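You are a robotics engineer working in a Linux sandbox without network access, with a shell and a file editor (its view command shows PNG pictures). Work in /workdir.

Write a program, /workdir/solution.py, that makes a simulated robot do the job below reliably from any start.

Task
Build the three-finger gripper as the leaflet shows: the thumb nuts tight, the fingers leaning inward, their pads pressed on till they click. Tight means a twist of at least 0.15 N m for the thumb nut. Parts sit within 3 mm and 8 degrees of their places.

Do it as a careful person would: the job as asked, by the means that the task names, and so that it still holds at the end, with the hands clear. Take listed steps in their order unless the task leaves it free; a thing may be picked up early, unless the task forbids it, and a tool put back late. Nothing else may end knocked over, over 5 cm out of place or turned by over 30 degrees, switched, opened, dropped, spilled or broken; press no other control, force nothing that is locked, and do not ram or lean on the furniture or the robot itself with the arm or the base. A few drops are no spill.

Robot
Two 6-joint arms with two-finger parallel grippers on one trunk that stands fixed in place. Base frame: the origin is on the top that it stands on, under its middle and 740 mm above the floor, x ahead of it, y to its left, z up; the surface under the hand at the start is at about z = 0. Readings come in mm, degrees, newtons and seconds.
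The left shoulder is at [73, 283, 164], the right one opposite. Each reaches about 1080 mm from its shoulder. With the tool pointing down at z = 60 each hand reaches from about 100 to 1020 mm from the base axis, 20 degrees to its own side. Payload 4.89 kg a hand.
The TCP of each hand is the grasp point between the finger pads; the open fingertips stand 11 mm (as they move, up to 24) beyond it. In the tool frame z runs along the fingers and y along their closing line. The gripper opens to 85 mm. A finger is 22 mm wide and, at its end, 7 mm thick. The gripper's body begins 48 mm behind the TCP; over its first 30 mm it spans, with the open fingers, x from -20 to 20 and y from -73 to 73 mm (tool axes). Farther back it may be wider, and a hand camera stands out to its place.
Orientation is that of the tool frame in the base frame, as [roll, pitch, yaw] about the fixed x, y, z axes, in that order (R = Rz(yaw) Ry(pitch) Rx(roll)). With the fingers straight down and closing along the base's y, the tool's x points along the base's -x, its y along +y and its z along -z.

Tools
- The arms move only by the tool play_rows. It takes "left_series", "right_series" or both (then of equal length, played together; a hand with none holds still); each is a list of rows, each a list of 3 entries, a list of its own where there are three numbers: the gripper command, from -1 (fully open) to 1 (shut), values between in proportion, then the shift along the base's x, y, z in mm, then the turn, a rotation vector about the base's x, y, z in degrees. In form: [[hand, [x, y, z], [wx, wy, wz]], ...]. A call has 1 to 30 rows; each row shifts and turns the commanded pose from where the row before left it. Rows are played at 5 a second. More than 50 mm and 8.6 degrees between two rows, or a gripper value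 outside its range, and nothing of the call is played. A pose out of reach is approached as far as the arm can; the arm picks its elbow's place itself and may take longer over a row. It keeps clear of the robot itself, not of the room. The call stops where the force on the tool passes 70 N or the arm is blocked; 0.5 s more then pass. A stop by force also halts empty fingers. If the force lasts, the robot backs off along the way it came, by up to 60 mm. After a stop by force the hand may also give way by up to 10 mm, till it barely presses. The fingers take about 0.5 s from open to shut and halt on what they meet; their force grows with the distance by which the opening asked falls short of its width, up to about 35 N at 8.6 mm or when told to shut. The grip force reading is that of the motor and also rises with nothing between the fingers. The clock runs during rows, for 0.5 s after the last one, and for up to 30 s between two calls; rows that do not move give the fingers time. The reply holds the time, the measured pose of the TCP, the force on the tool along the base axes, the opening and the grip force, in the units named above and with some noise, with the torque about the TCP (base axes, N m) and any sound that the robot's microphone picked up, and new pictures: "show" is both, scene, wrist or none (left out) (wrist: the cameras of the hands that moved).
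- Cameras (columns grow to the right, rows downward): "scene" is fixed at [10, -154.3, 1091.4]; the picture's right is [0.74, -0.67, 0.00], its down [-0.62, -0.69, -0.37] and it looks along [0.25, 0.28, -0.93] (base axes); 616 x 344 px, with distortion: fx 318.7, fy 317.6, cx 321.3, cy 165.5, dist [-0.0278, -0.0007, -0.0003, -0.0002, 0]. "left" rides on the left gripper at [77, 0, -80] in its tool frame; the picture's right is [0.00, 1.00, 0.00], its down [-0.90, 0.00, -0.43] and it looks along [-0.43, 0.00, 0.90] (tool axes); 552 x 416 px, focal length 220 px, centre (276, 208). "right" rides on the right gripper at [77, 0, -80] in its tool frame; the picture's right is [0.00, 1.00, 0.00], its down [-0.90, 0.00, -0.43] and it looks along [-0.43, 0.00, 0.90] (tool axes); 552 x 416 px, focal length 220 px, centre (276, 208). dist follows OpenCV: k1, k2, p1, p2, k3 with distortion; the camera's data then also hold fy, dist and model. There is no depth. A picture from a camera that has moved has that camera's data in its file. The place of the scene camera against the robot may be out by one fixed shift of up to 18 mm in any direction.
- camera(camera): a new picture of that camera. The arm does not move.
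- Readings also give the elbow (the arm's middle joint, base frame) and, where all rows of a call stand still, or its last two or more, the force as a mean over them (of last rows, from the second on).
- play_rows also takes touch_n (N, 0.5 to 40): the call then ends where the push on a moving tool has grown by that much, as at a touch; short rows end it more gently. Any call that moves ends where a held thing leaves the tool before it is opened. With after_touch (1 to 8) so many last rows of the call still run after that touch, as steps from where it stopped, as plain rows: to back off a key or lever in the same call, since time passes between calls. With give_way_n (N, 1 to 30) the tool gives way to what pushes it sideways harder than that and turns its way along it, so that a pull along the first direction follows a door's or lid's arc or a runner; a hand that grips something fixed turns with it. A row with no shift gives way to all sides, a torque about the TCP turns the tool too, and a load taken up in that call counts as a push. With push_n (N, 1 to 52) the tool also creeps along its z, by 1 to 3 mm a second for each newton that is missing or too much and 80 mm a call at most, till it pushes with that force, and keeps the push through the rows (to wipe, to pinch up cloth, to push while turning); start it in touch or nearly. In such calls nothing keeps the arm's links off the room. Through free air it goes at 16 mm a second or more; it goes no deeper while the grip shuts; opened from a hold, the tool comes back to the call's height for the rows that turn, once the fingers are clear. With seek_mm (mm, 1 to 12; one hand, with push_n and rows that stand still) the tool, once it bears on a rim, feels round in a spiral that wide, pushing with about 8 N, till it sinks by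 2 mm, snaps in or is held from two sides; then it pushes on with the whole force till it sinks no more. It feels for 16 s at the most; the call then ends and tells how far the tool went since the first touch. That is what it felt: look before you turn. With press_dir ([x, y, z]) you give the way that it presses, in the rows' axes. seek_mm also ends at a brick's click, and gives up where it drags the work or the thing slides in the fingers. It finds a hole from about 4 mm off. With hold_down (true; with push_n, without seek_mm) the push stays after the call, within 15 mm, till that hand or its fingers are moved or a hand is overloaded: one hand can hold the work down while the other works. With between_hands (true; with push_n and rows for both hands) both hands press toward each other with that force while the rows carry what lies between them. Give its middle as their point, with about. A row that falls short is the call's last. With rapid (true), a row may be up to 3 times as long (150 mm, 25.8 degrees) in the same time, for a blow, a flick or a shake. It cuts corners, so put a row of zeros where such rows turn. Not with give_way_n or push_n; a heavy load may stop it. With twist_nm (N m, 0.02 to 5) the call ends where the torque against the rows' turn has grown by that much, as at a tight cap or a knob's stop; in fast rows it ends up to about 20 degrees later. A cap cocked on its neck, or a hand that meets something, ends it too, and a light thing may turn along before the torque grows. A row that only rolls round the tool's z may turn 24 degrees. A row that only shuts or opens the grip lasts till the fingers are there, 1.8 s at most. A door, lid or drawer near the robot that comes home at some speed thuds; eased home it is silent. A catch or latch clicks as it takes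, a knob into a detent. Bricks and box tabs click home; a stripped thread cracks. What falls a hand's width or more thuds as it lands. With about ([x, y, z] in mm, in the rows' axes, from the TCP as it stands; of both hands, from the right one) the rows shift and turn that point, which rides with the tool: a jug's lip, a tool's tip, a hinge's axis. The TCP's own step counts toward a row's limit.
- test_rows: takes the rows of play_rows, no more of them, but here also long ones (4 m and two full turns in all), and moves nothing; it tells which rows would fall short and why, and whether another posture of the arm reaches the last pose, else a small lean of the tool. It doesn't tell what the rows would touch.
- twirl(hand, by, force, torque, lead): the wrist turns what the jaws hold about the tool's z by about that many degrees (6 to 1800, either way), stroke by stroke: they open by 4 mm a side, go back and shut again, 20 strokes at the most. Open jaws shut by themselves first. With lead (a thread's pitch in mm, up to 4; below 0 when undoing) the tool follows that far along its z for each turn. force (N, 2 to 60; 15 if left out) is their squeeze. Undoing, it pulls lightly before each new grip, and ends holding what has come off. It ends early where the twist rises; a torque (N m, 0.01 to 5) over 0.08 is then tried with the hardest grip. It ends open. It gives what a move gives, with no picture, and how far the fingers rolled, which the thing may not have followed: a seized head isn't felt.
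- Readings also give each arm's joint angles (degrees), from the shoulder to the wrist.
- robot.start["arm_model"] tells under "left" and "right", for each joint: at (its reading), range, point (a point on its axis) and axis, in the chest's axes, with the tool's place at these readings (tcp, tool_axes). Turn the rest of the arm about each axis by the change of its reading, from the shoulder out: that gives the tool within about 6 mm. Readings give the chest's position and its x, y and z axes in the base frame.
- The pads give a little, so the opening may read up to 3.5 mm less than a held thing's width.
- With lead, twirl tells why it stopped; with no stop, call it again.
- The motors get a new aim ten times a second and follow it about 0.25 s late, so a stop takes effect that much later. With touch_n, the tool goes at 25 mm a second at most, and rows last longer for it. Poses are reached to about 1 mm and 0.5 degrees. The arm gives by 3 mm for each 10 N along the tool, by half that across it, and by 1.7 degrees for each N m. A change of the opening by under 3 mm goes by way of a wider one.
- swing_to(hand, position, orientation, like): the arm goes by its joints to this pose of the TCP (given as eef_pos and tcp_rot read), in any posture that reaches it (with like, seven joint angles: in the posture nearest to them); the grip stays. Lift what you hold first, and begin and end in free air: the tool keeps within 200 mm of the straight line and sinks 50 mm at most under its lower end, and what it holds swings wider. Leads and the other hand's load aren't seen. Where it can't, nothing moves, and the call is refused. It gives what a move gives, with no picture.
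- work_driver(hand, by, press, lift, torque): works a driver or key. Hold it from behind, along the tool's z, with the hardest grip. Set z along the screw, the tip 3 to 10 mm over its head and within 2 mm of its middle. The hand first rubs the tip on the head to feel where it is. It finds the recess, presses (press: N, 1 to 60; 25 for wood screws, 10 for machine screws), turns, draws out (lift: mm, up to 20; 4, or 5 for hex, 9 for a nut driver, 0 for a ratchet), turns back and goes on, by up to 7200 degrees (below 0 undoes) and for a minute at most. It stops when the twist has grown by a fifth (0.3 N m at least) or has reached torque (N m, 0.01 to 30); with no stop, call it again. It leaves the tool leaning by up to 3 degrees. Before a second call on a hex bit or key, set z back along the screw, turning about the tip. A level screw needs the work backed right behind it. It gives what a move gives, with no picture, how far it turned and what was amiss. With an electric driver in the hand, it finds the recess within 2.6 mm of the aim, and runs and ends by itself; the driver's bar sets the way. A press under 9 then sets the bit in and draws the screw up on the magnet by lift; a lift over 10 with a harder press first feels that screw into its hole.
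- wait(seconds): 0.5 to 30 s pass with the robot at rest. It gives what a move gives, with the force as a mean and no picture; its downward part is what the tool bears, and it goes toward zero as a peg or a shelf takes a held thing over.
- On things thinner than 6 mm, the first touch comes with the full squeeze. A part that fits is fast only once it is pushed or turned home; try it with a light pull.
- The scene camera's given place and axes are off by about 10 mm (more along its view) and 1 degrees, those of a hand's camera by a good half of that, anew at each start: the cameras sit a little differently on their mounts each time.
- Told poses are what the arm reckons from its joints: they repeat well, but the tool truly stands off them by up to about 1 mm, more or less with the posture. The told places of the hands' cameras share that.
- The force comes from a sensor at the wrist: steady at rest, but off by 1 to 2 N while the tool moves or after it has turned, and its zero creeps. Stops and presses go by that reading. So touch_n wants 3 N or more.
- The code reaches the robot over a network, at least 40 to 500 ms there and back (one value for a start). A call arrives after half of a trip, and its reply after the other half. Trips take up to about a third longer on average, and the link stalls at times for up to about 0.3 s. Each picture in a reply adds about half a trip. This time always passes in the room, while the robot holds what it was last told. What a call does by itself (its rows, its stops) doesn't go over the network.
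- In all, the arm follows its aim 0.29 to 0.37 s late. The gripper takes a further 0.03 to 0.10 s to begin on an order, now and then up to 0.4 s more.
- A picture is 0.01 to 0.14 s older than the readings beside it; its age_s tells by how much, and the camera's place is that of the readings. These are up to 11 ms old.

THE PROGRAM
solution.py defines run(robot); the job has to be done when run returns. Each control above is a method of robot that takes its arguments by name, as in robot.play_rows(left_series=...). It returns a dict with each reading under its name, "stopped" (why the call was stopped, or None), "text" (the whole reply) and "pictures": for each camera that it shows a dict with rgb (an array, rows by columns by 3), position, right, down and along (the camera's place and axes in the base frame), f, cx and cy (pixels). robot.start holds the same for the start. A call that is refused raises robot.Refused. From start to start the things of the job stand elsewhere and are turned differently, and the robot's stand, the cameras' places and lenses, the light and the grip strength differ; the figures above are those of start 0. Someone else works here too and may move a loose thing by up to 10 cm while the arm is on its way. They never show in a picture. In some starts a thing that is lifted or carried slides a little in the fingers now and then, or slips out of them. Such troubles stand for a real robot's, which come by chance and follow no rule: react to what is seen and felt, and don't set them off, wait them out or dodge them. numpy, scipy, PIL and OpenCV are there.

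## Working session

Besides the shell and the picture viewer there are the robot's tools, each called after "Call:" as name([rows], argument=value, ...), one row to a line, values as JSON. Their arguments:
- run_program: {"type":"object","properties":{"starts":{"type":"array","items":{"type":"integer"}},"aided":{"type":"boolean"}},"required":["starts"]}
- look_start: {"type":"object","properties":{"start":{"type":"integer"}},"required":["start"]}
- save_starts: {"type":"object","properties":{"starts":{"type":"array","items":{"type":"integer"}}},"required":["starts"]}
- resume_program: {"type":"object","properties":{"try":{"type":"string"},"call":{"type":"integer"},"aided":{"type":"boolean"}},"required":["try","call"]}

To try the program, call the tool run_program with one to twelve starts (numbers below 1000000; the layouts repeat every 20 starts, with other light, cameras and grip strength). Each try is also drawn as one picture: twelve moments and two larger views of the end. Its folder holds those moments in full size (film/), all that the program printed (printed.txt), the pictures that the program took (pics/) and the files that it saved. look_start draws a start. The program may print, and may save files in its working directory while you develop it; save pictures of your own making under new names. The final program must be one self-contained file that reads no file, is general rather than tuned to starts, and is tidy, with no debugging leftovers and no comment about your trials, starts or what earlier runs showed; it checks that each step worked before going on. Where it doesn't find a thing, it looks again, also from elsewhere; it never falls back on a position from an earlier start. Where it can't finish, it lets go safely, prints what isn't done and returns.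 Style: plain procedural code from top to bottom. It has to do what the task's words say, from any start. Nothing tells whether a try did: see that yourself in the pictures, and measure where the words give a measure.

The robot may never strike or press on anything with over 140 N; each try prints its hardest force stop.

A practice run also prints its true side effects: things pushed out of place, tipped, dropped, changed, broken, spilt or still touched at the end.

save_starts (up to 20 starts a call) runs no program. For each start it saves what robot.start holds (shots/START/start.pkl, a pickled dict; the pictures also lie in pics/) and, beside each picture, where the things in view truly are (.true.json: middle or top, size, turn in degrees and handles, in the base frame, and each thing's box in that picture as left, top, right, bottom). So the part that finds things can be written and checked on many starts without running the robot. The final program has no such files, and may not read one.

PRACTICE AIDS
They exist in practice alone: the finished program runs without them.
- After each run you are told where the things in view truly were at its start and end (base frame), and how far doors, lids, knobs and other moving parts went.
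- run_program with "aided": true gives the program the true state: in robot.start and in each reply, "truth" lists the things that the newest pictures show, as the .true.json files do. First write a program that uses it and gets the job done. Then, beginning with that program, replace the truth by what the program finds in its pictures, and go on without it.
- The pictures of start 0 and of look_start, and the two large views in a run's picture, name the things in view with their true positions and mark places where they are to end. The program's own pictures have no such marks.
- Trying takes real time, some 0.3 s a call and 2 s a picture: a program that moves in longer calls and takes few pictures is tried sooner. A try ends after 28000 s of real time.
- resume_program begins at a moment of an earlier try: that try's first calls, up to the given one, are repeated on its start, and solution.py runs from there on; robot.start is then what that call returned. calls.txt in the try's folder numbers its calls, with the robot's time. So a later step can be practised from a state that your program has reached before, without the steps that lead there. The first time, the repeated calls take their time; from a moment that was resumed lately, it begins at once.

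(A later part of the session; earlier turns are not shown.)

```bash
cd /workdir && cat src/60_handle.py
```

```text
# ---------------------------------------------------------------- choosing a grip

ANY, FLAT, ACROSS = range(0, 360, 30), (0, 180), (90, 270)
# Per kind: where it can be gripped, as (place, width, yaws of the hand). The first serves to fit it.
HOLDS = {'liner': [(shift(z=25), 43.6, ANY), (shift(z=13), 43.6, ANY)],
         'piston': [(shift(z=42), 9.8, ANY), (shift(z=46), 9.8, ANY), (shift(z=10), 36.4, ANY)],
         'cone': [(shift(z=17.5), 20, ANY), (shift(z=20), 20, ANY), (shift(z=1.5), 31.6, ANY)],
         'jaw': [(shift(9.6, 0, 21), 9.8, FLAT), (shift(9.6, 0, 26), 9.8, FLAT), (shift(9.6, 0, 26), 12, ACROSS),
                 (shift(-6, 0, 7), 15.6, FLAT)],
         'plate': [(shift(z=12), 28.8, ANY), (shift(z=15), 28.8, ANY)]
         + [(turn(z=a) @ shift(44, 0, 2.5), 21, FLAT) for a in STUDS],
         'nut': [(shift(z=14), 20.4, ANY), (shift(z=10), 20.4, ANY), (shift(z=6.5), 20.4, ANY)],
         'finger': [(shift(z=10), 18, FLAT), (shift(10, 0, 34), 14, FLAT),
                    (shift(8, 0, 32) @ turn(y=35), 17.5, ACROSS), (shift(14, 0, 48.7), 6, ANY)],
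         'pad': [(shift(z=11), 16.8, ANY), (shift(z=14), 16.8, ANY), (shift(z=4), 16.8, ANY)]}
PLAY = 16       # by how much the fingers open wider than what they are to grip
STANDOFF = 70   # from how far a grasp is looked at
LOAD = {'plate': 58, 'piston': 45, 'finger': 45}    # the room that the larger parts take in the hand
SHORT = {'liner': 21.5, 'nut': 6}   # these are brought only so near their seats; then they slide or are screwed
TRIED = []      # the tool poses that have been tried for the step in hand


def grip_pose(hold, yaw, tilt=0):
    """The tool in the part's frame, with the fingertips 5 mm beyond the hold."""
    place, width, _ = hold
    return place @ turn(z=yaw) @ turn(y=tilt) @ DOWN @ shift(z=5 - tip_reach(width))


def backed(pose, by=STANDOFF):
    return pose @ shift(z=-by)


def visit(hand, start, pose):
    return route(hand, start, backed(pose)) + [pose, backed(pose)]


def ranked(hand, choices, cloud, least=0):
    """Of (tool pose, opening, cost, detail), those that are free: first the cheap, roomy and easy ones."""
    rated = []
    for pose, opening, cost, detail in choices:
        if handy(hand, pose) and lowest(pose, opening) > 0.5:
            room = min(clearance(pose, opening, cloud), clearance(backed(pose), 85, cloud))
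            cost += 30 * sum(apart(old, pose) < 20 and np.linalg.norm(turn_of(inverse(old) @ pose)) < 25 for old in TRIED)
            if room > least:
                rated.append((cost - min(room, 20) + abs(posture(hand, pose)[2]) / 40, len(rated), pose, detail))
    return [entry[2:] for entry in sorted(rated)]


def hands_for(thing):
    return sorted(SIDE, key=lambda hand: -SIDE[hand] * thing['pose'][1, 3])


def plan_fitting(thing, seat):
    """A hand and a grip from straight above that take the part to its seat."""
    kind, hold = thing['kind'], HOLDS[thing['kind']][0]
    grips, width = [grip_pose(hold, yaw) for yaw in hold[2]], hold[1]
    seats = [seat @ turn(z=yaw) for yaw in range(0, 360, PERIOD.get(kind, 30))]
    for hand in hands_for(thing) if lean(thing['pose']) < 5 and 'astray' not in thing else ():
        cloud = obstacles(hand, thing)
        for pick, grip in ranked(hand, [(thing['pose'] @ grip, width + PLAY, 0, grip) for grip in grips], cloud):
            make_room(hand)
            way = visit(hand, AIM[hand], pick)
            places = [(backed(HOUSING @ turned @ grip, SHORT.get(kind, 0)), width + 4, 0, turned)
                      for turned in seats]
            for place, turned in ranked(hand, places, cloud) if in_reach(hand, way) else ():
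                if in_reach(hand, way + visit(hand, way[-1], place)):
                    return dict(hand=hand, kind=kind, grip=grip, width=width, opening=width + PLAY,
                                rest=rests(kind)[0], seat=turned)
    return None


def free_spots(cloud):
    """Bare places on the table that both hands reach with ease, the roomiest first."""
    clear = BARE.copy()
    clear[cells_of(cloud)] = False
    room = np.minimum(ndimage.distance_transform_edt(clear) * CELL, 80)
    room -= np.linalg.norm((CELLS - [330, 0, 0]) / [20, 40, 1], axis=2)
    for hand in SIDE:
        room[abs(distance(CELLS, arm_base(hand)) - 570) > 250] = -99
    for _ in range(3):
        spot = CELLS[np.unravel_index(room.argmax(), room.shape)]
        room[np.linalg.norm(CELLS - spot, axis=2) < 80] = -99
        yield spot


def shifting_grips(kind, pose, rest, play=PLAY):
    """The grips that suit a part both as it lies and as it is to lie, as choices for ranked."""
    tilts = range(-180, 180, 15 if lean(pose) < 5 else 5)
    for rank, hold in enumerate(HOLDS[kind]):
        _, width, yaws = hold
        for centred in [grip_pose(hold, yaw, tilt) for yaw in yaws for tilt in tilts]:
            slant, grips = max(lean(lying @ centred @ DOWN) for lying in (pose, rest)), []
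            for aside in (0, -3, 3, -6, 6) if slant < 70 else ():
                grip = centred @ shift(aside)
                x, y, z = apply(inverse(grip), skin(kind)[0]).T
                shoulder = z[(abs(x) < 11.5) & (abs(y) > width / 2 + 1)].min(initial=99)
                back = max(0, tip_reach(width) + 1.5 - shoulder,
                           *[(lowest(lying @ grip, width) - 1) / (lying @ grip)[2, 2] for lying in (pose, rest)])
                grips.append((4 * back + abs(aside) / 2, back, aside))
            if grips and min(grips)[1] < 2.5:
                cost, back, aside = min(grips)
                grip = backed(centred @ shift(aside), back)
                cost += slant / 3 + 40 * abs((pose @ grip)[2, 1]) + 2 * rank + 10 * (width < 8)
                yield pose @ grip, width + play, cost, dict(kind=kind, grip=grip, width=width, opening=width + play, rest=rest)


def better_rests(kind, pose, by=25):
    return [rest for rest in sorted(rests(kind), key=lean) if lean(rest) < max(1, lean(pose) - by)]


def find_spot(job, cloud, way=()):
    """A free place where the hand can set its part down after going that way, and take it up again."""
    hand, kind, rest = job['hand'], job['kind'], job['rest']
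    spots = [shift(*spot) @ turn(z=yaw) @ rest for spot in free_spots(cloud) for yaw in ANY]
    places = [(spot @ job['grip'], job['opening'], i // len(ANY) * 3, spot) for i, spot in enumerate(spots)]
    onward = [choice for better in better_rests(kind, rest) if lean(rest) > 1
              for choice in shifting_grips(kind, rest, better)]
    for place, spot in ranked(hand, places, cloud):
        regrips = [(spot @ inverse(rest) @ pose, *more) for pose, *more in onward]
        if onward and not any(ranked(side, regrips, cloud, 15) for side in SIDE):
            continue
        if in_reach(hand, [*way, *visit(hand, way[-1] if way else AIM[hand], place)]):
            return spot
    return None


def plan_shifting(thing):
    """A hand and any grip that take the part to a better place, standing it up as far as they can."""
    kind, pose = thing['kind'], thing['pose']
    for play, least in ((PLAY, 0), (6, 0), (6, -4)):
        for rest in better_rests(kind, pose, -35):
            choices = list(shifting_grips(kind, pose, rest, play))
            for hand in hands_for(thing):
                cloud = obstacles(hand, thing)
                for pick, job in ranked(hand, choices, cloud, least):
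                    make_room(hand)
                    job, way = dict(job, hand=hand), visit(hand, AIM[hand], pick)
                    if in_reach(hand, way) and find_spot(job, cloud, way) is not None:
                        return job
    return None


# ---------------------------------------------------------------- picking up and setting down

def confirm(thing, views, least):
    """Refines a loose part's pose in close views, and makes sure that it is still there."""
    if 'astray' in thing:
        motion, share = fit([(thing['kind'], thing['pose'])], views[-1:], (2, 2, 0, 0, 0, 0), others=assembly())
        log('    confirm stray', round(share, 2))
        if share < least - 0.1:
            raise Trouble(f'the {thing["kind"]} is not where it was')
        thing['pose'] = motion @ thing['pose']
        return
    seen = judge(thing['kind'], thing['pose'], views[-1:], (8, 6, 4, 2.5, 1.5))
    log('    confirm', thing['kind'], len(views), vec(inverse(thing['pose']) @ seen['pose']), round(seen['score'], 2))
    if seen['score'] < least:
        raise Trouble(f'the {thing["kind"]} is not where it was')
    thing['pose'] = judge(thing['kind'], seen['pose'], views)['pose']


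def holds(job):
    return GAP[job['hand']] == 0 and NOW[job['hand'] + '_grip_width'] > 3


def see_in_hand(job, view, slack, guesses):
    """The pose of the held part as the view shows it, fitted from several guesses, and the share of its edges."""
    pose, fits = view['tool'] @ inverse(job['grip']), []
    pads = view['tool'] @ shift(z=tip_reach(job['width']) - 5)
    for start in [pads @ guess @ inverse(pads) @ pose for guess in guesses]:
        motion, share = fit([(job['kind'], start)], [view], slack, (8, 5, 3, 2, 1.5), frame=pads)
        fits.append((motion @ start, share))
    best = max(fits, key=lambda entry: entry[1])
    log('    HAND', _sys._getframe(1).f_code.co_name, job['kind'], view['id'], vec(inverse(pads) @ best[0] @ inverse(pose) @ pads), round(best[1], 2))
    return best


def approach(thing, job):
    TRIED.append(thing['pose'] @ job['grip'])
    travel(job['hand'], backed(TRIED[-1]))
    LOOSE[:] = [other for other in LOOSE if other is not thing]


def pick_up(thing, job):
    hand, kind, grip = job['hand'], job['kind'], job['grip']
    GAP[hand] = 85
    approach(thing, job)
    views = [look(hand)]
    confirm(thing, views, 0.5)
    GAP[hand] = job['opening']
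    move(hand, [backed(thing['pose'] @ grip, 50)])
    if not play(hand, [thing['pose'] @ grip], touch_n=6):
        if miss(hand, thing['pose'] @ grip) > 3:
            raise Trouble(f'the fingers met something on their way to the {kind}')
        grip = backed(grip, miss(hand, thing['pose'] @ grip))
    confirm(thing, views + [look(hand)], 0.35)
    if apart(tool(hand), thing['pose'] @ grip) > 1:
        move(hand, [thing['pose'] @ grip])
    if abs(set_gap(hand, 0) - job['width']) > 3:
        set_gap(hand, job['opening'])
        raise Trouble(f'the fingers did not close on the {kind}')
    off = inverse(thing['pose'] @ grip) @ tool(hand)
    job['grip'] = grip @ shift(off[0, 3], 0, off[2, 3])
    if 'seat' in job:
        view, twists = look(hand), range(-18, 19, 6) if kind == 'plate' else [0]
        pose, _ = see_in_hand(job, view, (3, 0.5, 0, 0, 0, 4 * (kind == 'plate')), [turn(z=a) for a in twists])
        job['grip'] = inverse(pose) @ view['tool']
    if 'astray' in thing and not play(hand, [shift(z=20) @ AIM[hand]], stride=3, touch_n=8):
        set_gap(hand, job['opening'])
        raise Trouble(f'the {kind} is caught on the work')
    move(hand, [shift(z=8) @ AIM[hand], backed(AIM[hand])], stride=25)


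def check_hold(job):
    if not holds(job):
        raise Trouble(f'the {job["kind"]} slipped out of the fingers')


def held_pose(job, view):
    """Where the view shows the part in the fingers; it has to be where they took it."""
    check_hold(job)
    kind, taken = job['kind'], view['tool'] @ inverse(job['grip'])
    pose, share = see_in_hand(job, view, (3, 0.5, 0, 0, 0, 2 * (kind == 'plate')), [np.eye(4)])
    if share < 0.4 or apart(pose, taken) > 2.2:
        pose, _ = see_in_hand(job, view, (3, 0.5, 2, 0, 5, 0), [turn(y=a) for a in range(-30, 31, 10)])
        job['grip'] = inverse(pose) @ view['tool']
        raise Trouble(f'the {kind} slid in the fingers')
    pixels = project(view, apply(pose, creases(kind)[:, :3]))
    cv2.fillConvexPoly(view['free'], cv2.convexHull(np.round(pixels).astype(np.int32)), 0)
    return pose


def set_down(job):
    """Puts the part that the hand holds on a free place on the table."""
    hand, kind, spot = job['hand'], job['kind'], find_spot(job, obstacles(job['hand']))
    if spot is None:
        raise Trouble(f'there is no room to set the {kind} down')
    place = spot @ job['grip']
    travel(hand, backed(place), LOAD.get(kind, 32))
    if play(hand, [shift(z=15) @ place], touch_n=6):
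        play(hand, [shift(z=-10) @ place], stride=2, touch_n=3)
    check_hold(job)
    set_gap(hand, job['opening'])
    move(hand, [backed(shift(z=2) @ AIM[hand])], stride=25)
    LOOSE.append(dict(kind=kind, pose=spot, score=1.0))


def let_go(hand):
    """Opens the fingers a little and takes them out from among the parts."""
    set_gap(hand, min(85, NOW[hand + '_grip_width'] + 7))
    if AIM[hand][2, 3] < 150:
        play(hand, [backed(AIM[hand])], stride=20)
    GAP[hand] = 85


def cramp(point):
    """By how much a housing at this place would be too near the arms' bases and the post between them."""
    needs = [(arm_base(hand), 350) for hand in SIDE] + [(np.zeros(3), 190)]
    return sum(max(0, need - distance(point, place)) for place, need in needs)


def free_slides(here):
    """The shifts that the housing, with its air connection, can make without meeting anything."""
    body = CELLS[(distance(CELLS, here) < 58) | (distance(CELLS, here) < 100) & ~BARE]
    clear = ndimage.binary_closing(BARE) | (distance(CELLS, here) < 100)
    for thing in LOOSE:
        clear[cells_of(apply(thing['pose'], skin(thing['kind'])[0]))] &= thing['score'] < 0.5
    roomy = ndimage.binary_erosion(clear, iterations=3)
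    for angle in range(0, 360, 10):
        for length in range(10, 200, 10):
            slide = apply(turn(z=angle), [length, 0, 0])
            if not (roomy if length > 20 else clear)[cells_of(body + slide)].all():
                break
            yield slide


def draw_housing_out():
    """Slides a housing that stands cramped to where the hands have room, with a finger in its bore."""
    here = HOUSING[:3, 3]
    slide = min(free_slides(here), key=lambda way: cramp(here + way) + 0.2 * np.linalg.norm(way), default=0)
    if cramp(here) - cramp(here + slide) < 25:
        return False
    for hand in hands_for(dict(pose=HOUSING)):
        cloud, bore = obstacles(hand), (shift(z=37), 0, ANY)
        choices = [(HOUSING @ grip_pose(bore, yaw) @ turn(y=tilt) @ shift(-0.2 * tilt), 0, abs(tilt), None)
                   for yaw in ANY for tilt in (0, -15, 15)]
        for start, _ in ranked(hand, choices, cloud):
            make_room(hand)
            end = shift(*slide + 8 * unit(slide)) @ start
            eased = shift(*slide) @ start
            way = visit(hand, AIM[hand], start) + [end, backed(end)]
            if clearance(shift(z=45) @ end, 0, cloud) > 0 and in_reach(hand, way):
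                GAP[hand] = 0
                travel(hand, backed(start))
                if follow_housing([look(hand)]) and play(hand, [start], touch_n=6):
                    play(hand, [end, eased], stride=5, touch_n=35)
                move(hand, [backed(AIM[hand])], stride=20)
                return True
    return False
```

```bash
cd /workdir && cat src/70_build.py
```

```text
# ---------------------------------------------------------------- putting it together

STEPS = ([('liner', shift(z=12)), ('piston', shift(z=12)), ('cone', shift(z=40))]
         + [('jaw', turn(z=a) @ shift(34.4, 0, 40)) for a in SLOTS] + [('plate', shift(z=52))]
         + [('nut', turn(z=a) @ shift(44, 0, 57)) for a in STUDS]
         + [('finger', turn(z=a) @ shift(44, 0, 58.5) @ turn(z=180)) for a in SLOTS]
         + [('pad', turn(z=a) @ shift(30, 0, 101.5)) for a in SLOTS])
# How far over its seat a part first meets the others.
ENTRY = {'liner': 40, 'piston': 40, 'cone': 25, 'jaw': 12, 'plate': 20, 'nut': 12, 'finger': 14, 'pad': 9}
BEARER = {'cone': 'piston', 'finger': 'jaw', 'pad': 'finger'}     # these have some play in their own seats
PROBES = [np.eye(4)] * 2 + [turn(z=137 * i) @ shift(0.6 + 0.1 * i) @ turn(z=(i % 3 - 1) * 0.8 - 137 * i)
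                            for i in range(12)]
SPREAD = {'finger': 5, 'pad': 2}
TIGHT = 0.2     # N m


def take_aim(job, views):
    """The tool's pose that brings the held part onto its seat, from a new view and the earlier ones."""
    hand, kind = job['hand'], job['kind']
    views.append(look(hand))
    held = held_pose(job, views[-1])
    if not follow_housing(views[-1:]):
        find_housing_again(hand)
        raise Trouble('the housing was not where it had been')
    seat = HOUSING @ job['seat']
    if kind in BEARER:
        parts = sorted(assembly(), key=lambda part: (part[0] != BEARER[kind], apart(part[1], seat)))
        motion, _ = fit(parts[:1], views, (1, 1, 0, *[kind == 'pad'] * 2, 1), others=parts[1:])
        seat = shift(*np.clip((motion @ seat - seat)[:2, 3], -3.5, 3.5)) @ seat
    return seat @ inverse(held) @ views[-1]['tool']


def clicked():
    return any(word in sound for sound in HEARD for word in ('snap', 'click'))


def lower(job, place):
    """Lowers the held part by touch, feeling for the way in if need be; tells whether it went in."""
    hand, kind = job['hand'], job['kind']
    goal = backed(place, SHORT.get(kind, 0))
    settle(hand, backed(place, ENTRY[kind] + 3))
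    play(hand, [backed(goal, 0 if kind == 'liner' else -4)], stride=2.5, touch_n=4)
    log('    INSERT', kind, vec(inverse(goal) @ tool(hand)))
    check_hold(job)
    if kind == 'pad':
        for force in (12, 25):
            if not clicked() and tool(hand)[2, 3] < goal[2, 3] + 6:
                play(hand, [backed(goal, -12)], stride=2, touch_n=force)
        return clicked()
    for press in (dict(push_n=7), dict(push_n=10, seek_mm=2.5)):
        if tool(hand)[2, 3] > goal[2, 3] + 2.5:
            play(hand, [AIM[hand]], **press)
            AIM[hand] = tool(hand)
            log('    SEEK', kind, vec(inverse(goal) @ tool(hand)))
    return tool(hand)[2, 3] < goal[2, 3] + 2.5


def insert(job):
    hand, kind = job['hand'], job['kind']
    TRIED.append(HOUSING @ job['seat'] @ job['grip'])
    travel(hand, backed(TRIED[-1], ENTRY[kind] + 40), LOAD.get(kind, 32))
    views = []
    place = take_aim(job, views)
    HEARD.clear()
    for probe in PROBES[:None if kind == 'pad' else 6]:
        move(hand, [backed(place, ENTRY[kind] + 12)])
        place = take_aim(job, views) @ probe
        if lower(job, place):
            return
        views = []
        move(hand, [backed(AIM[hand], 5)])
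    raise Trouble(f'the {kind} would not go in')


def press_home(job):
    """Lets the liner slide down the bore and follows it as far as the fingertips can."""
    hand, span = job['hand'], 20
    home = shift(*apply(HOUSING, [0, 0, 48 + tip_reach(span)])) @ turn(z=heading(AIM[hand] @ DOWN)) @ DOWN
    set_gap(hand, job['width'] + 7)
    move(hand, [backed(AIM[hand], 15), backed(home, 24)], stride=20)
    set_gap(hand, span)
    down = any(play(hand, [home], stride=3, touch_n=force) or miss(hand, home) < 2 for force in (6, 20))
    log('    PRESS', vec(inverse(home) @ tool(hand)))
    move(hand, [backed(home, 24)], stride=20)
    if not down:
        raise Trouble('the liner would not go down')


def spread(job):
    """Jaws and fingers creep inward within their play; this eases them back to their places."""
    outward = unit((HOUSING @ job['seat'] - HOUSING)[:2, 3])
    before = tool(job['hand'])  # log(
    play(job['hand'], [shift(*SPREAD[job['kind']] * outward) @ AIM[job['hand']]], stride=0.7, touch_n=4)
    log('    SPREAD', job['kind'], round((tool(job['hand']) - before)[:2, 3] @ outward, 1), NOW['stopped'])


def rolled(hand, pose, roll):
    """The way from the hand's aim to an upright pose's place with the wrist at that roll."""
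    by = posture(hand, AIM[hand])[2] - roll
    start = shift(*pose[:3, 3]) @ turn(z=heading(AIM[hand] @ DOWN)) @ DOWN
    return [start @ turn(z=by * share) for share in (0.5, 1)]


def tighten(job):
    """Runs the nut down its stud stroke by stroke, until it bears the twist that counts as tight."""
    hand, width = job['hand'], job['width']
    seated, cloud = HOUSING @ job['seat'] @ grip_pose(HOLDS['nut'][0], 0), obstacles(hand)
    cloud = cloud[distance(cloud, HOUSING[:3, 3]) > 60]
    ends = []
    for side in (1, -1):
        roll = posture(hand, AIM[hand])[2]
        while side * roll < 115:
            way = rolled(hand, seated, roll + 20 * side)
            if clearance(way[-1], width + 7, cloud) < 5 or not in_reach(hand, way):
                break
            roll += 20 * side
        ends.append(roll)
    first, last = ends
    turned = posture(hand, AIM[hand])[2] - last
    play(hand, rolled(hand, backed(AIM[hand], -1), last), swing=23, twist_nm=0.35)
    for _ in range(int(4500 / max(first - last, 60))):
        pose = backed(seated, max(0, SHORT['nut'] - turned / 360 - 1))
        set_gap(hand, width + 7)
        move(hand, rolled(hand, pose, first), swing=23)
        down = turned > 360 * SHORT['nut']
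        if set_gap(hand, 0 if down else width - 4) < width - 2:
            raise Trouble('the nut came off its stud')
        if down:
            play(hand, rolled(hand, pose, first - 45), swing=4, twist_nm=TIGHT)
            if 'torque' in (NOW['stopped'] or ''):
                play(hand, rolled(hand, pose, max(last, posture(hand, AIM[hand])[2] - 35)), swing=4, twist_nm=0.5)
                return
        play(hand, rolled(hand, backed(pose, -0.5), last), swing=23, twist_nm=0.35)
        turned += first - posture(hand, AIM[hand])[2] + 40 * bool(NOW['stopped'])
    raise Trouble('the nut would not come tight')


def check_seat(job):
    """Lets go of the fitted part and makes sure by eye that it sits in its place."""
    hand, kind = job['hand'], job['kind']
    let_go(hand)
    for height in (0, 170, 200):
        views = look_around(hand, HOUSING[:3, 3], height, 2) if height else [look(hand)]
        if not follow_housing(views):
            find_housing_again(hand)
        seat = HOUSING @ job['seat']
        motion, share = fit([(kind, seat)], views, ON_TABLE, others=assembly())
        log('    SEATED', kind, round(apart(motion @ seat, seat), 2), round(share, 2))
        if share > 0.45 - height / 1500 and apart(motion @ seat, seat) < (5 if kind in ('jaw', *SPREAD) else 3):
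            return
    raise Trouble(f'the {kind} is not in its seat')


def search(hand, point):
    """Looks anew at what lies about a place on the table."""
    views = look_around(hand, point, 190, 2)
    LOOSE[:] = [thing for thing in LOOSE if distance(centre_of(thing), point) > 140 or not views]
    LOOSE.extend(detect(views, list(HOLDS), point, 250, LOOSE + fixed_things()))
    log('  SEARCH', *[f"{t['kind']} {vec(t['pose']).round()} {t['score']:.2f};" for t in LOOSE if distance(centre_of(t), point) < 250])


def at_hand(kind):
    return [thing for thing in LOOSE if thing['kind'] == kind and thing['score'] > 0.5]


def missing(kind):
    return len(at_hand(kind)) < sum(other == kind for other, _ in STEPS[len(BUILT) - 1:])


def search_work(kind, seat):
    """Looks for a part on the work; tells whether it is in its seat and needs nothing more."""
    hand = hands_for(dict(pose=HOUSING))[0]
    top = max(apply(pose, creases(other)[:, :3])[:, 2].max() for other, pose in BUILT)
    views = look_around(hand, HOUSING[:3, 3], max(140, top + 45))
    if not views or not follow_housing(views):
        return False
    seat = HOUSING @ seat
    thing = find_stray(kind, seat, views)
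    off = shift(*-middle(kind)) @ inverse(seat) @ thing['pose'] @ shift(*middle(kind))
    log('  STRAY', kind, [v['id'] for v in views], vec(inverse(HOUSING) @ thing['pose']).round(), round(thing['score'], 2))
    if thing['score'] < 0.5:
        return False
    if (math.hypot(*off[:2, 3]) < 5 and off[2, 3] < SHORT.get(kind, 0) + 2.5
            and lean(off) < (15 if kind in SHORT else 7) and abs(wrap(heading(off), PERIOD.get(kind, 1))) < 7):
        if kind not in SHORT:
            return True
        thing = dict(kind=kind, pose=seat @ shift(z=SHORT[kind]), score=2.0, entered=True)
    LOOSE.append(thing)
    return False


def look_further(kind):
    """Looks the table over ever more closely for parts of a kind, pausing after each close look."""
    yield
    for height, swing in ((0, 0), (250, 0), (210, 40), (210, -40)):
        if height:
            list_parts(survey(height, swing))
        checked = []
        for thing in sorted(LOOSE, key=belief, reverse=True):
            alike = thing['kind'] == kind or belief(thing) < 0.65 and PAINT[thing['kind']][0] == PAINT[kind][0]
            if alike and all(distance(centre_of(thing), place) > 100 for place in checked):
                checked.append(centre_of(thing))
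                search(hands_for(thing)[0], centre_of(thing))
                yield


def choose(kind, seat):
    """A loose part of that kind and a plan for it; one that lies on the work comes first."""
    for _ in look_further(kind):
        for thing in sorted(at_hand(kind), key=lambda thing: -belief(thing) - ('astray' in thing)
                            + sum(apart(old, thing['pose']) < 50 for old in TRIED) / 10):
            job = plan_fitting(thing, seat) or plan_shifting(thing)
            if job:
                log('  JOB', kind, job['hand'], 'seat' in job, vec(thing['pose']).round(), posture(job['hand'], thing['pose'] @ job['grip']).round(), 'lean', round(lean(thing['pose'])), round(lean(job['rest'])), 'w', job['width'], job['opening'])
                return thing, job
    return None, None


def recover(job, seat):
    """Frees the hand and finds out where the part now is; tells whether that is its seat."""
    hand, kind = job['hand'], job['kind']
    if holds(job):
        move(hand, [backed(AIM[hand], 30 * ('seat' in job))])
        set_down(job)
        return False
    point = tool(hand)[:3, 3] * [1, 1, 0]
    let_go(hand)
    search(hand, point)
    return missing(kind) and distance(point, HOUSING[:3, 3]) < 220 and search_work(kind, seat)


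def install(kind, seat):
    """Fetches a part of that kind and fits it, beginning anew after each mishap."""
    TRIED.clear()
    job = None
    for _ in range(20):
        try:
            if job and recover(job, seat):
                return
            thing, job = choose(kind, seat)
            if not job:
                break
            if 'seat' not in job:
                pick_up(thing, job)
                continue
            if 'entered' in thing:
                GAP[job['hand']] = job['opening']
                approach(thing, job)
                move(job['hand'], [thing['pose'] @ job['grip']], touch_n=6)
            else:
                pick_up(thing, job)
                insert(job)
            if kind == 'liner':
                press_home(job)
            elif kind == 'nut':
                tighten(job)
            elif kind in SPREAD:
                spread(job)
            check_seat(job)
            return
        except Trouble as trouble:
            print(f'Trying again: {trouble}.')
    raise Trouble(f'no {kind} could be fitted')


def build():
    for kind, seat in STEPS[len(BUILT) - 1:]:
        install(kind, seat)
        BUILT.append((kind, seat))


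def clear_hands():
    """Lowers what a hand may still hold until it rests, lets go, and parks the hands."""
    for hand in sorted(SIDE, key=lambda hand: AIM[hand][2, 3]):
        if NOW[hand + '_grip_width'] > GAP[hand] + 3:
            play(hand, [shift(z=-AIM[hand][2, 3]) @ AIM[hand]], stride=5, touch_n=4)
        let_go(hand)
        play(hand, route(hand, AIM[hand], PARKED[hand]))


def run(robot):
    NOW.update(robot.start, robot=robot)
    try:
        for hand in SIDE:
            AIM[hand], GAP[hand], MOUNT[hand] = tool(hand), 85, np.eye(4)
            play(hand, [shift(z=HIGH - AIM[hand][2, 3]) @ AIM[hand]])
        find_kit()
        if draw_housing_out():
            find_kit()
        build()
    except Trouble as trouble:
        print(f'Not done: {trouble}. Still to be fitted:', ', '.join(kind for kind, _ in STEPS[len(BUILT) - 1:]))
    clear_hands()
```

```bash
cd /workdir && cat dev/debug.py dev/x4.py dev/mk.py dev/off.py dev/st.py dev/vw.py dev/ed.py; cat dev/lg.sh dev/ls.sh
```

```text
# ================================================================ development wrapper
import pickle as _pk, time as _tm, traceback as _tb, sys as _sys
np.set_printoptions(precision=2, suppress=True, linewidth=200)
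_D = dict(n=0, views=[], log=None, t0=_tm.time())
def vec(M): return np.r_[M[:3,3], turn_of(M)]
def log(*a):
    if _D['log'] is None: _D['log'] = open('log.txt', 'w')
    print(*a, file=_D['log'], flush=True)
def print(*a, _p=print, **k):
    _p(*a, **k)
    if 'file' not in k: log('PRINT', *a)
class _Robot:
    def __init__(s, r): s.r = r; s.start = r.start; s.Refused = r.Refused
    def __getattr__(s, name):
        def f(**kw):
            _D['n'] += 1
            r = getattr(s.r, name)(**kw)
            h = kw.get('hand') or kw.get('camera') or ('left' if 'left_series' in kw else 'right')
            o = {k: v for k, v in kw.items() if 'series' not in k and k != 'hand'}
            if name == 'test_rows':
                if 'every row' not in r['text']: log(f"  #{_D['n']} test {h}", r['text'][:170].replace('\n', ' '))
            elif 'show' in kw: log(f"  #{_D['n']} pic {len(_D['views'])} {h}")
            else:
                extra = [l for l in r['text'].split('\n') if not l.startswith(('left_', 'right_', 'time', 'chest', 'left joints', 'right joints')) and l.strip()]
                log(f"  #{_D['n']} t={r['time']} {name[:4]} {h} {len(kw.get(h + '_series', []))} {o or ''} p{r[h + '_eef_pos']} r{r[h + '_tcp_rot']} F{r[h + '_force']} T{r[h + '_wrist_torque']} w{r[h + '_grip_width']} f{r[h + '_grip_force']}", *[e.replace('the force on the tool changed by as much as was asked', 'TOUCH').split('; the commanded')[0] for e in extra])
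            return r
        return f
_look = look
def look(hand):
    v = _look(hand); v['id'] = len(_D['views'])
    _D['views'].append(dict({k: v[k] for k in ('hand', 'told', 'tool', 'opening', 'f', 'centre', 'id')}, png=cv2.imencode('.png', v['rgb'])[1], mount=MOUNT[hand], n=_D['n'], fits=[]))
    return v
_fit = fit
def fit(group, views, slack, *a, **k):
    m, s = _fit(group, views, slack, *a, **k)
    who = _sys._getframe(1).f_code.co_name
    if who == 'see_in_hand': _D['views'][views[0]['id']]['fits'].append([(kk, m @ p) for kk, p in group])
    elif who not in ('judge', 'find_stray'):
        fr = k.get('frame'); fr = shift(*group[0][1][:3, 3]) if fr is None else fr
        log('    fit', who, group[0][0], len(group), [v['id'] for v in views], vec(inverse(fr) @ m @ fr), round(s, 2))
        for v in views: _D['views'][v['id']]['fits'].append([(kk, m @ p) for kk, p in group])
    return m, s
_STATE = ('LOOSE', 'BUILT', 'HOUSING', 'STRANGE', 'BARE', 'MOUNT', 'AIM', 'GAP')
def checkpoint(tag):
    log('==== ', tag, 'call', _D['n'], 'wall', round(_tm.time() - _D['t0']))
    st = {k: globals()[k] for k in _STATE}; st['NOW'] = {k: v for k, v in NOW.items() if k not in ('robot', 'pictures', 'truth')}; st['n'] = _D['n']
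    _D.setdefault('states', {})[tag] = _pk.loads(_pk.dumps(st))
if 'install' in globals():
    _install = install
    def install(kind, *a):
        checkpoint(f'{len(BUILT)}{kind}')
        if len(BUILT) == 1:
            for h in SIDE: log(h, vec(MOUNT[h]), vec(HOUSING))
            for t in LOOSE: log('   ', t['kind'], vec(t['pose']), round(t['score'], 2))
        return _install(kind, *a)
_run = run
RESUME = None
def restore(robot):
    import base64, zlib
    st = _pk.loads(zlib.decompress(base64.b64decode(RESUME)))
    for k in _STATE:
        if isinstance(st[k], dict): globals()[k].update(st[k])
        else: globals()[k][:] = st[k]
    NOW.update(st['NOW'], robot=robot); _D['n'] = st['n']
def resumed(robot):
    restore(robot); build(); clear_hands()
def run(robot):
    try:
        (resumed if RESUME else _run)(_Robot(robot))
    except Exception:
        log(_tb.format_exc()); print(_tb.format_exc()[-150:])
    finally:
        checkpoint('end')
        _pk.dump(_D['views'], open('views.pkl', 'wb')); _pk.dump(_D['states'], open('states.pkl', 'wb'))
def print(*a, _p=print, **k):
    if 'file' not in k and str(a[0]).startswith('Trying'): log('PRINT', *a)
    else: _p(*a, **k)
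_find_stray = find_stray
def find_stray(kind, seat, views):
    t = _find_stray(kind, seat, views)
    for v in views:
        _D['views'][v['id']]['fits'].append([(kind, t['pose'])])
        _D['views'][v['id']]['stray'] = dict(kind=kind, seat=seat, ids=[w['id'] for w in views], H=HOUSING.copy(), B=list(BUILT), truth=NOW.get('truth'))
    return t
# practice only: lets each part fall over the work once
_insert = insert
_DROP = dict(done=set(), rng=None)
def insert(job):
    if len(BUILT) in _DROP['done']: return _insert(job)
    _DROP['done'].add(len(BUILT))
    if _DROP['rng'] is None: _DROP['rng'] = np.random.default_rng(int(abs(HOUSING[0, 3]) * 1000))
    hand, kind = job['hand'], job['kind']
    p = backed(HOUSING @ job['seat'] @ job['grip'], ENTRY[kind] + 40)
    p = shift(*apply(turn(z=_DROP['rng'].uniform(0, 360)), [_DROP['rng'].uniform(0, 35), 0, 0])) @ p
    travel(hand, p, LOAD.get(kind, 32))
    set_gap(hand, job['width'] + 8)
    log('  LETFALL', kind)
    raise Trouble('fall')
import sys,glob,pickle,zlib,base64
s='\n\n\n'.join(open(f).read().strip('\n') for f in sorted(glob.glob('/workdir/src/*.py')))+'\n'
a=sys.argv[1:]
if a!=['final']:
    s+=open('/workdir/dev/debug.py').read()
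    ex=[x for x in a if x.endswith('.py')];a=[x for x in a if x not in ex]
    if a:
        st=pickle.load(open(f'/workdir/runs/{a[0]}/states.pkl','rb'))[a[1]]
        s+=f"RESUME = {base64.b64encode(zlib.compress(pickle.dumps(st)))!r}\n";print('resume at call',st['n'])
    for x in ex: s+=open('/workdir/dev/'+x).read()
open('/workdir/solution.py','w').write(s);compile(s,'s','exec')
# offline helpers
import glob,json,pickle,sys,time
sys.path.insert(0,'/workdir/dev')
from mont import mont
for _f in sorted(glob.glob('/workdir/src/*.py')): exec(compile(open(_f).read(),_f,'exec'))
np.set_printoptions(precision=2,suppress=True,linewidth=200)
def true_pose(t):
    n=t['name'].split()[-1]; P=shift(t['centre'][0],t['centre'][1],t['foot_top_z'][0])@turn(z=t['yaw'])
    return n,P@{'housing':shift(-16.3,1.8)@turn(z=-30),'plate':shift(0,-9.7)@turn(z=-30),'jaw':turn(z=-90),'finger':turn(z=90)@shift(-5.5)}.get(n,np.eye(4))
def load(d):
    s=pickle.load(open(f'/workdir/runs/{d}/shots.pkl','rb'));V=[]
    for p in s:
        T=np.eye(4);T[:3,3],T[:3,:3]=p['pose']
        v=make_view(p['hand'],p,T,85);v['tag']=p['tag'];v['thing']=p.get('thing');V.append(v)
    T=[true_pose(t) for t in json.load(open(f'/workdir/runs/{d}/T.json'))]
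    return V,[t for t in T if t[0] in SHAPES]
def overlay(v,items,size=300,r=None,c=None):
    us=[project(v,apply(P,outline(k,apply(inverse(P),camera(v)[:3,3]))[:,:3])) for k,P in items]
    u=np.vstack(us) if us else np.zeros((0,2))
    if c is None: c=(u.min(0)+u.max(0))/2
    r=r or (u.max(0)-u.min(0)).max()/2+10;sc=size/2/r
    M=np.array([[sc,0,size/2-sc*c[0]],[0,sc,size/2-sc*c[1]]])
    im=(255*(v['rgb']/255.)**.7).astype(np.uint8); m=in_sight(v); im[(m==0)&(cv2.dilate(m,np.ones((3,3)))>0)]=(255,255,0)
    im=cv2.warpAffine(im,M,(size,size),flags=cv2.INTER_CUBIC)
    for a in u: cv2.circle(im,tuple(np.round(M@[*a,1]).astype(int).tolist()),1 if size>250 else 0,(255,0,0),-1)
    return im
def vec(M): return np.r_[M[:3,3],turn_of(M)]
STARTS=[0,3,5,7,9,11,12,18]
class _Fake:
    class Refused(Exception): pass
    def test_rows(s,**k): return dict(text='every row is in reach')
def log(*a): print(*a)
def state(d,tag):
    st=pickle.load(open(f'/workdir/runs/{d}/states.pkl','rb'))[tag]
    for k in ('LOOSE','BUILT','STRANGE','BARE','HOUSING'): globals()[k][:]=st[k]
    for k in ('NOW','AIM','GAP','MOUNT'): globals()[k].update(st[k])
    NOW['robot']=_Fake()
def make_room(hand): pass
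import sys,re,glob
def nums(l): return [float(x) for x in re.findall(r'\[([^\]]*)\]',l)[-1].split()]
for d in [g.split('/')[-1] for a in sys.argv[1:] for g in sorted(glob.glob('/workdir/runs/'+a+('' if 'start' in a else '*')))]:
    L=open(f'/workdir/runs/{d}/log.txt').read().split('\n');o='\n'+d;n=0
    for i,l in enumerate(L):
        if 'JOB' in l: o+=' | '+l.split()[1][:3]+l.split()[2][0].upper()+('' if 'True' in l else '~'+('' if ' lean 0 0' in l else '>'.join(l.split('lean')[1].split()[:2])));n=0
        elif 'HAND' in l:
            v=nums(l)
            if 'pick_up' in l:
                if abs(v[0])>1.5 or abs(v[5])>3 or float(l.split()[-1])<.5: o+=f" p{v[0]:.1f},{v[5]:.0f}/{l.split()[-1]}"
            elif v[2] or v[4]: o+=f" ({v[0]:.1f},{v[2]:.1f},{v[4]:.0f})"
            else:
                n+=1
                if n==1 and abs(v[0])>.6: o+=f" h{v[0]:.1f}"
        elif 'STRAY' in l: o+=f" STRAY{re.findall(r'[0-9]+',l)[0]}/{l.split()[-1]}"
        elif 'PRESS' in l: o+=f" P{nums(l)[2]:.0f}"
        elif 'Traceback' in l: o+=' CRASH'
        elif 'SEATED' in l and float(l.split()[-1])<.55: o+=' seat'+l.split()[-1]
        elif 'INSERT' in l: o+=f" i{nums(l)[2]:.0f}"
        elif 'SEEK' in l: v=nums(l);o+=f" s{v[2]:.0f}"
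        elif 'left the tool' in l and 'PRINT' not in l: o+=" DROP"+str([round(float(x)) for x in re.search(r'p\[([^\]]*)',l).group(1).split(',')])
        elif 'PRINT' in l and 'left the' not in l: o+=' !'+l.split()[-1][:-1]
    print(o.replace('i-0','i0').replace('s-0','s0').replace(' i0','').replace(' | ','|'))
from off import *
def getviews(d):
    V=pickle.load(open(f'/workdir/runs/{d}/views.pkl','rb'))
    return V
def full(v):
    MOUNT[v['hand']]=v['mount']
    v['rgb']=cv2.imdecode(v['png'],1)
    t=v['told'];pic=dict(right=t[:3,0],down=t[:3,1],along=t[:3,2],position=t[:3,3],rgb=v['rgb'],f=v['f'],cx=v['centre'][0]+.5,cy=v['centre'][1]+.5)
    v.update(make_view(v['hand'],pic,v['tool'],v['opening']));return v
if __name__=='__main__':
    # args: run:id[:fitindex|raw|full] ...
    ims=[];C={}
    size=int(sys.argv[1]);cols=int(sys.argv[2])
    for a in sys.argv[3:]:
        p=a.split(':')
        if p[0]: d=p[0]
        V=C.get(d) or C.setdefault(d,getviews(d));v=full(V[int(p[1])])
        mode=p[2] if len(p)>2 else '-1'
        if mode=='full' or not v['fits']: im=overlay(v,[],size,276,np.array([276,208]))
        elif mode=='tip': im=overlay(v,[],size,90,project(v,apply(v['tool'],[0,0,30])))
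        else: im=overlay(v,v['fits'][int(mode)],size)
        cv2.putText(im,a,(3,14),0,0.45,(255,255,0));ims.append(im)
    mont(ims,'/workdir/tmp/a.png',cols)
def sub(f,*pairs):
    import glob
    p=glob.glob(f'/workdir/src/{f}*')[0] if f[0].isdigit() else '/workdir/dev/'+f
    s=open(p).read()
    for a,b in zip(pairs[::2],pairs[1::2]):
        assert s.count(a)==1,(f,s.count(a),a)
        s=s.replace(a,b)
    open(p,'w').write(s)
def between(f,a,b,new):
    import glob
    p=glob.glob(f'/workdir/src/{f}*')[0];s=open(p).read();i=s.index(a);j=s.index(b,i) if b else len(s)
    open(p,'w').write(s[:i]+new+s[j:])
#!/bin/bash
# lg.sh run pattern
grep -E "$2" /workdir/runs/$1/log.txt | sed -e 's/ r\[[^]]*\]//; s/  */ /g; s/stopped in row/row/; s/(left hand)//; s/(right hand)//' | cut -c1-${3:-260}
#!/bin/bash
# ls.sh run from to pattern width : compact log section
sed -n "/$2/,/$3/p" /workdir/runs/$1/log.txt | grep -E "${4:-.}" | sed -E 's/ r\[[^]]*\]//; s/ T\[[^]]*\]//; s/ t=[0-9.]*//; s/ +/ /g; s/stopped in row/row/; s/\((left|right) hand\)//; s/play //; s/, /,/g; s/-0\. /0. /g' | cut -c1-${5:-150}
```

```bash
cd /workdir && python3 dev/st.py 022_start6 | cut -c1-220 | tail -50
```

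```text
022_start6|linR !fall STRAY21/0.67|linR~179>90|linL~90>0|linL P-0|pisL !fall STRAY39/0.51|pisR~176>90|pisL~90>0 !was|pisL~109>0|pisL|conL !fall STRAY60/0.58|conR~42>0 !cone STRAY67/0.57|conR~42>0|conL|jawL !fall|jawL~90>
```

```bash
cd /workdir && python3 dev/st.py 022; dev/ls.sh 022_start6 7plate end 'LETFALL|PRINT|SEARCH|STRAY|JOB|fit |====|Trace' 220 | head -50
```

```text
022_start1|linL !fall STRAY21/0.71|linL~117>90|linR~90>0|linR P-1|pisL !fall STRAY39/0.41 !pa

022_start3|linL !fall STRAY21/0.64|linR~178>90|linL~90>0|linL i-18 s-18 s0 P0|pisR !fall STRAY39/0.44 !pa

022_start6|linR !fall STRAY21/0.67|linR~179>90|linL~90>0|linL P-0|pisL !fall STRAY39/0.51|pisR~176>90|pisL~90>0 !was|pisL~109>0|pisL|conL !fall STRAY60/0.58|conR~42>0 !cone STRAY67/0.57|conR~42>0|conL|jawL !fall|jawL~90>90|jawL~90>0|jawL i-10 s-6 s0|jawL !fall|jawL~90>0|jawL|jawL !fall STRAY111/0.72|jawR~179>136 !jaw STRAY117/0.73|jawR~|jawL|plaR !was|plaR !fall !pa

022_start7|linL !fall STRAY21/0.67|linR~179>90 !liner STRAY28/0.75|linR~130>90|linL~90>0|linL P-0|pisR !fall STRAY46/0.55|pisR~171>90 !piston STRAY52/0.53|pisR~176>90 !piston STRAY58/0.54|pisR~173>109 !piston STRAY64/0.55|pisR~171>90 !piston STRAY70/0.54|pisR~175>109 !piston STRAY76/0.54|pisR~172>90 !piston STRAY82/0.53|pisR~172>90 !piston STRAY88/0.55|pisR~174>90 !piston STRAY94/0.45 !pa
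==== 7plate call 778 wall 1152
 JOB plate right True [ 448. -335. 0. 0. 0. 16.] [397. 12. -7. 0. 0.] lean 0 0 w 28.8 44.8
PRINT Trying again: the plate is not where it was.
 SEARCH nut [ 414. -525. 0. 0. 0. 0.] 0.76; pad [ 337. -436. 0. 0. 0. 0.] 0.70; nut [ 230. -227. 0. 0. 0. 0.] 0.40; plate [ 412. -299. 0. 0. 0. 15.] 0.89; pad [ 357. -290. 0. 0. 0. 0.] 0.69; finger [ 580. -307. 10. 6. 74
 JOB plate right True [ 412. -299. 0. 0. 0. 15.] [372. 19. -13. 0. 0.] lean 0 0 w 28.8 44.8
 LETFALL plate
PRINT Trying again: fall.
 SEARCH pad [ 285. -123. 0. 0. 0. 0.] 0.65; pad [ 357. -290. 0. 0. 0. 0.] 0.69; finger [376. -4. 0. 0. 0. 130.] 0.83; nut [374. -76. 0. 0. 0. 0.] 0.65; jaw [522. 0. 20. 137. -65. 55.] 0.50;
 fit follow_housing housing 7 [137,138,139] [ 0.56 -0.12 0. 0. 0. -0.88] 0.43
 fit follow_housing housing 7 [137,138,139] [ 0.56 -0.12 0. 0. 0. -0.88] 0.43
PRINT Not done: no plate could be fitted. Still to be fitted: plate,nut,nut,nut,finger,finger,finger,pad,pad,pad
==== end call 956 wall 1371
```

```bash
cd /workdir/dev && python3 vw.py 330 3 022_start6:137 :138 :139 022_start1:39:0 :40:0 :41:0 022_start3:39:0 :40:0 :41:0 022_start7:46:0 :47:0 :48:0
```

```text
(no output)
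```

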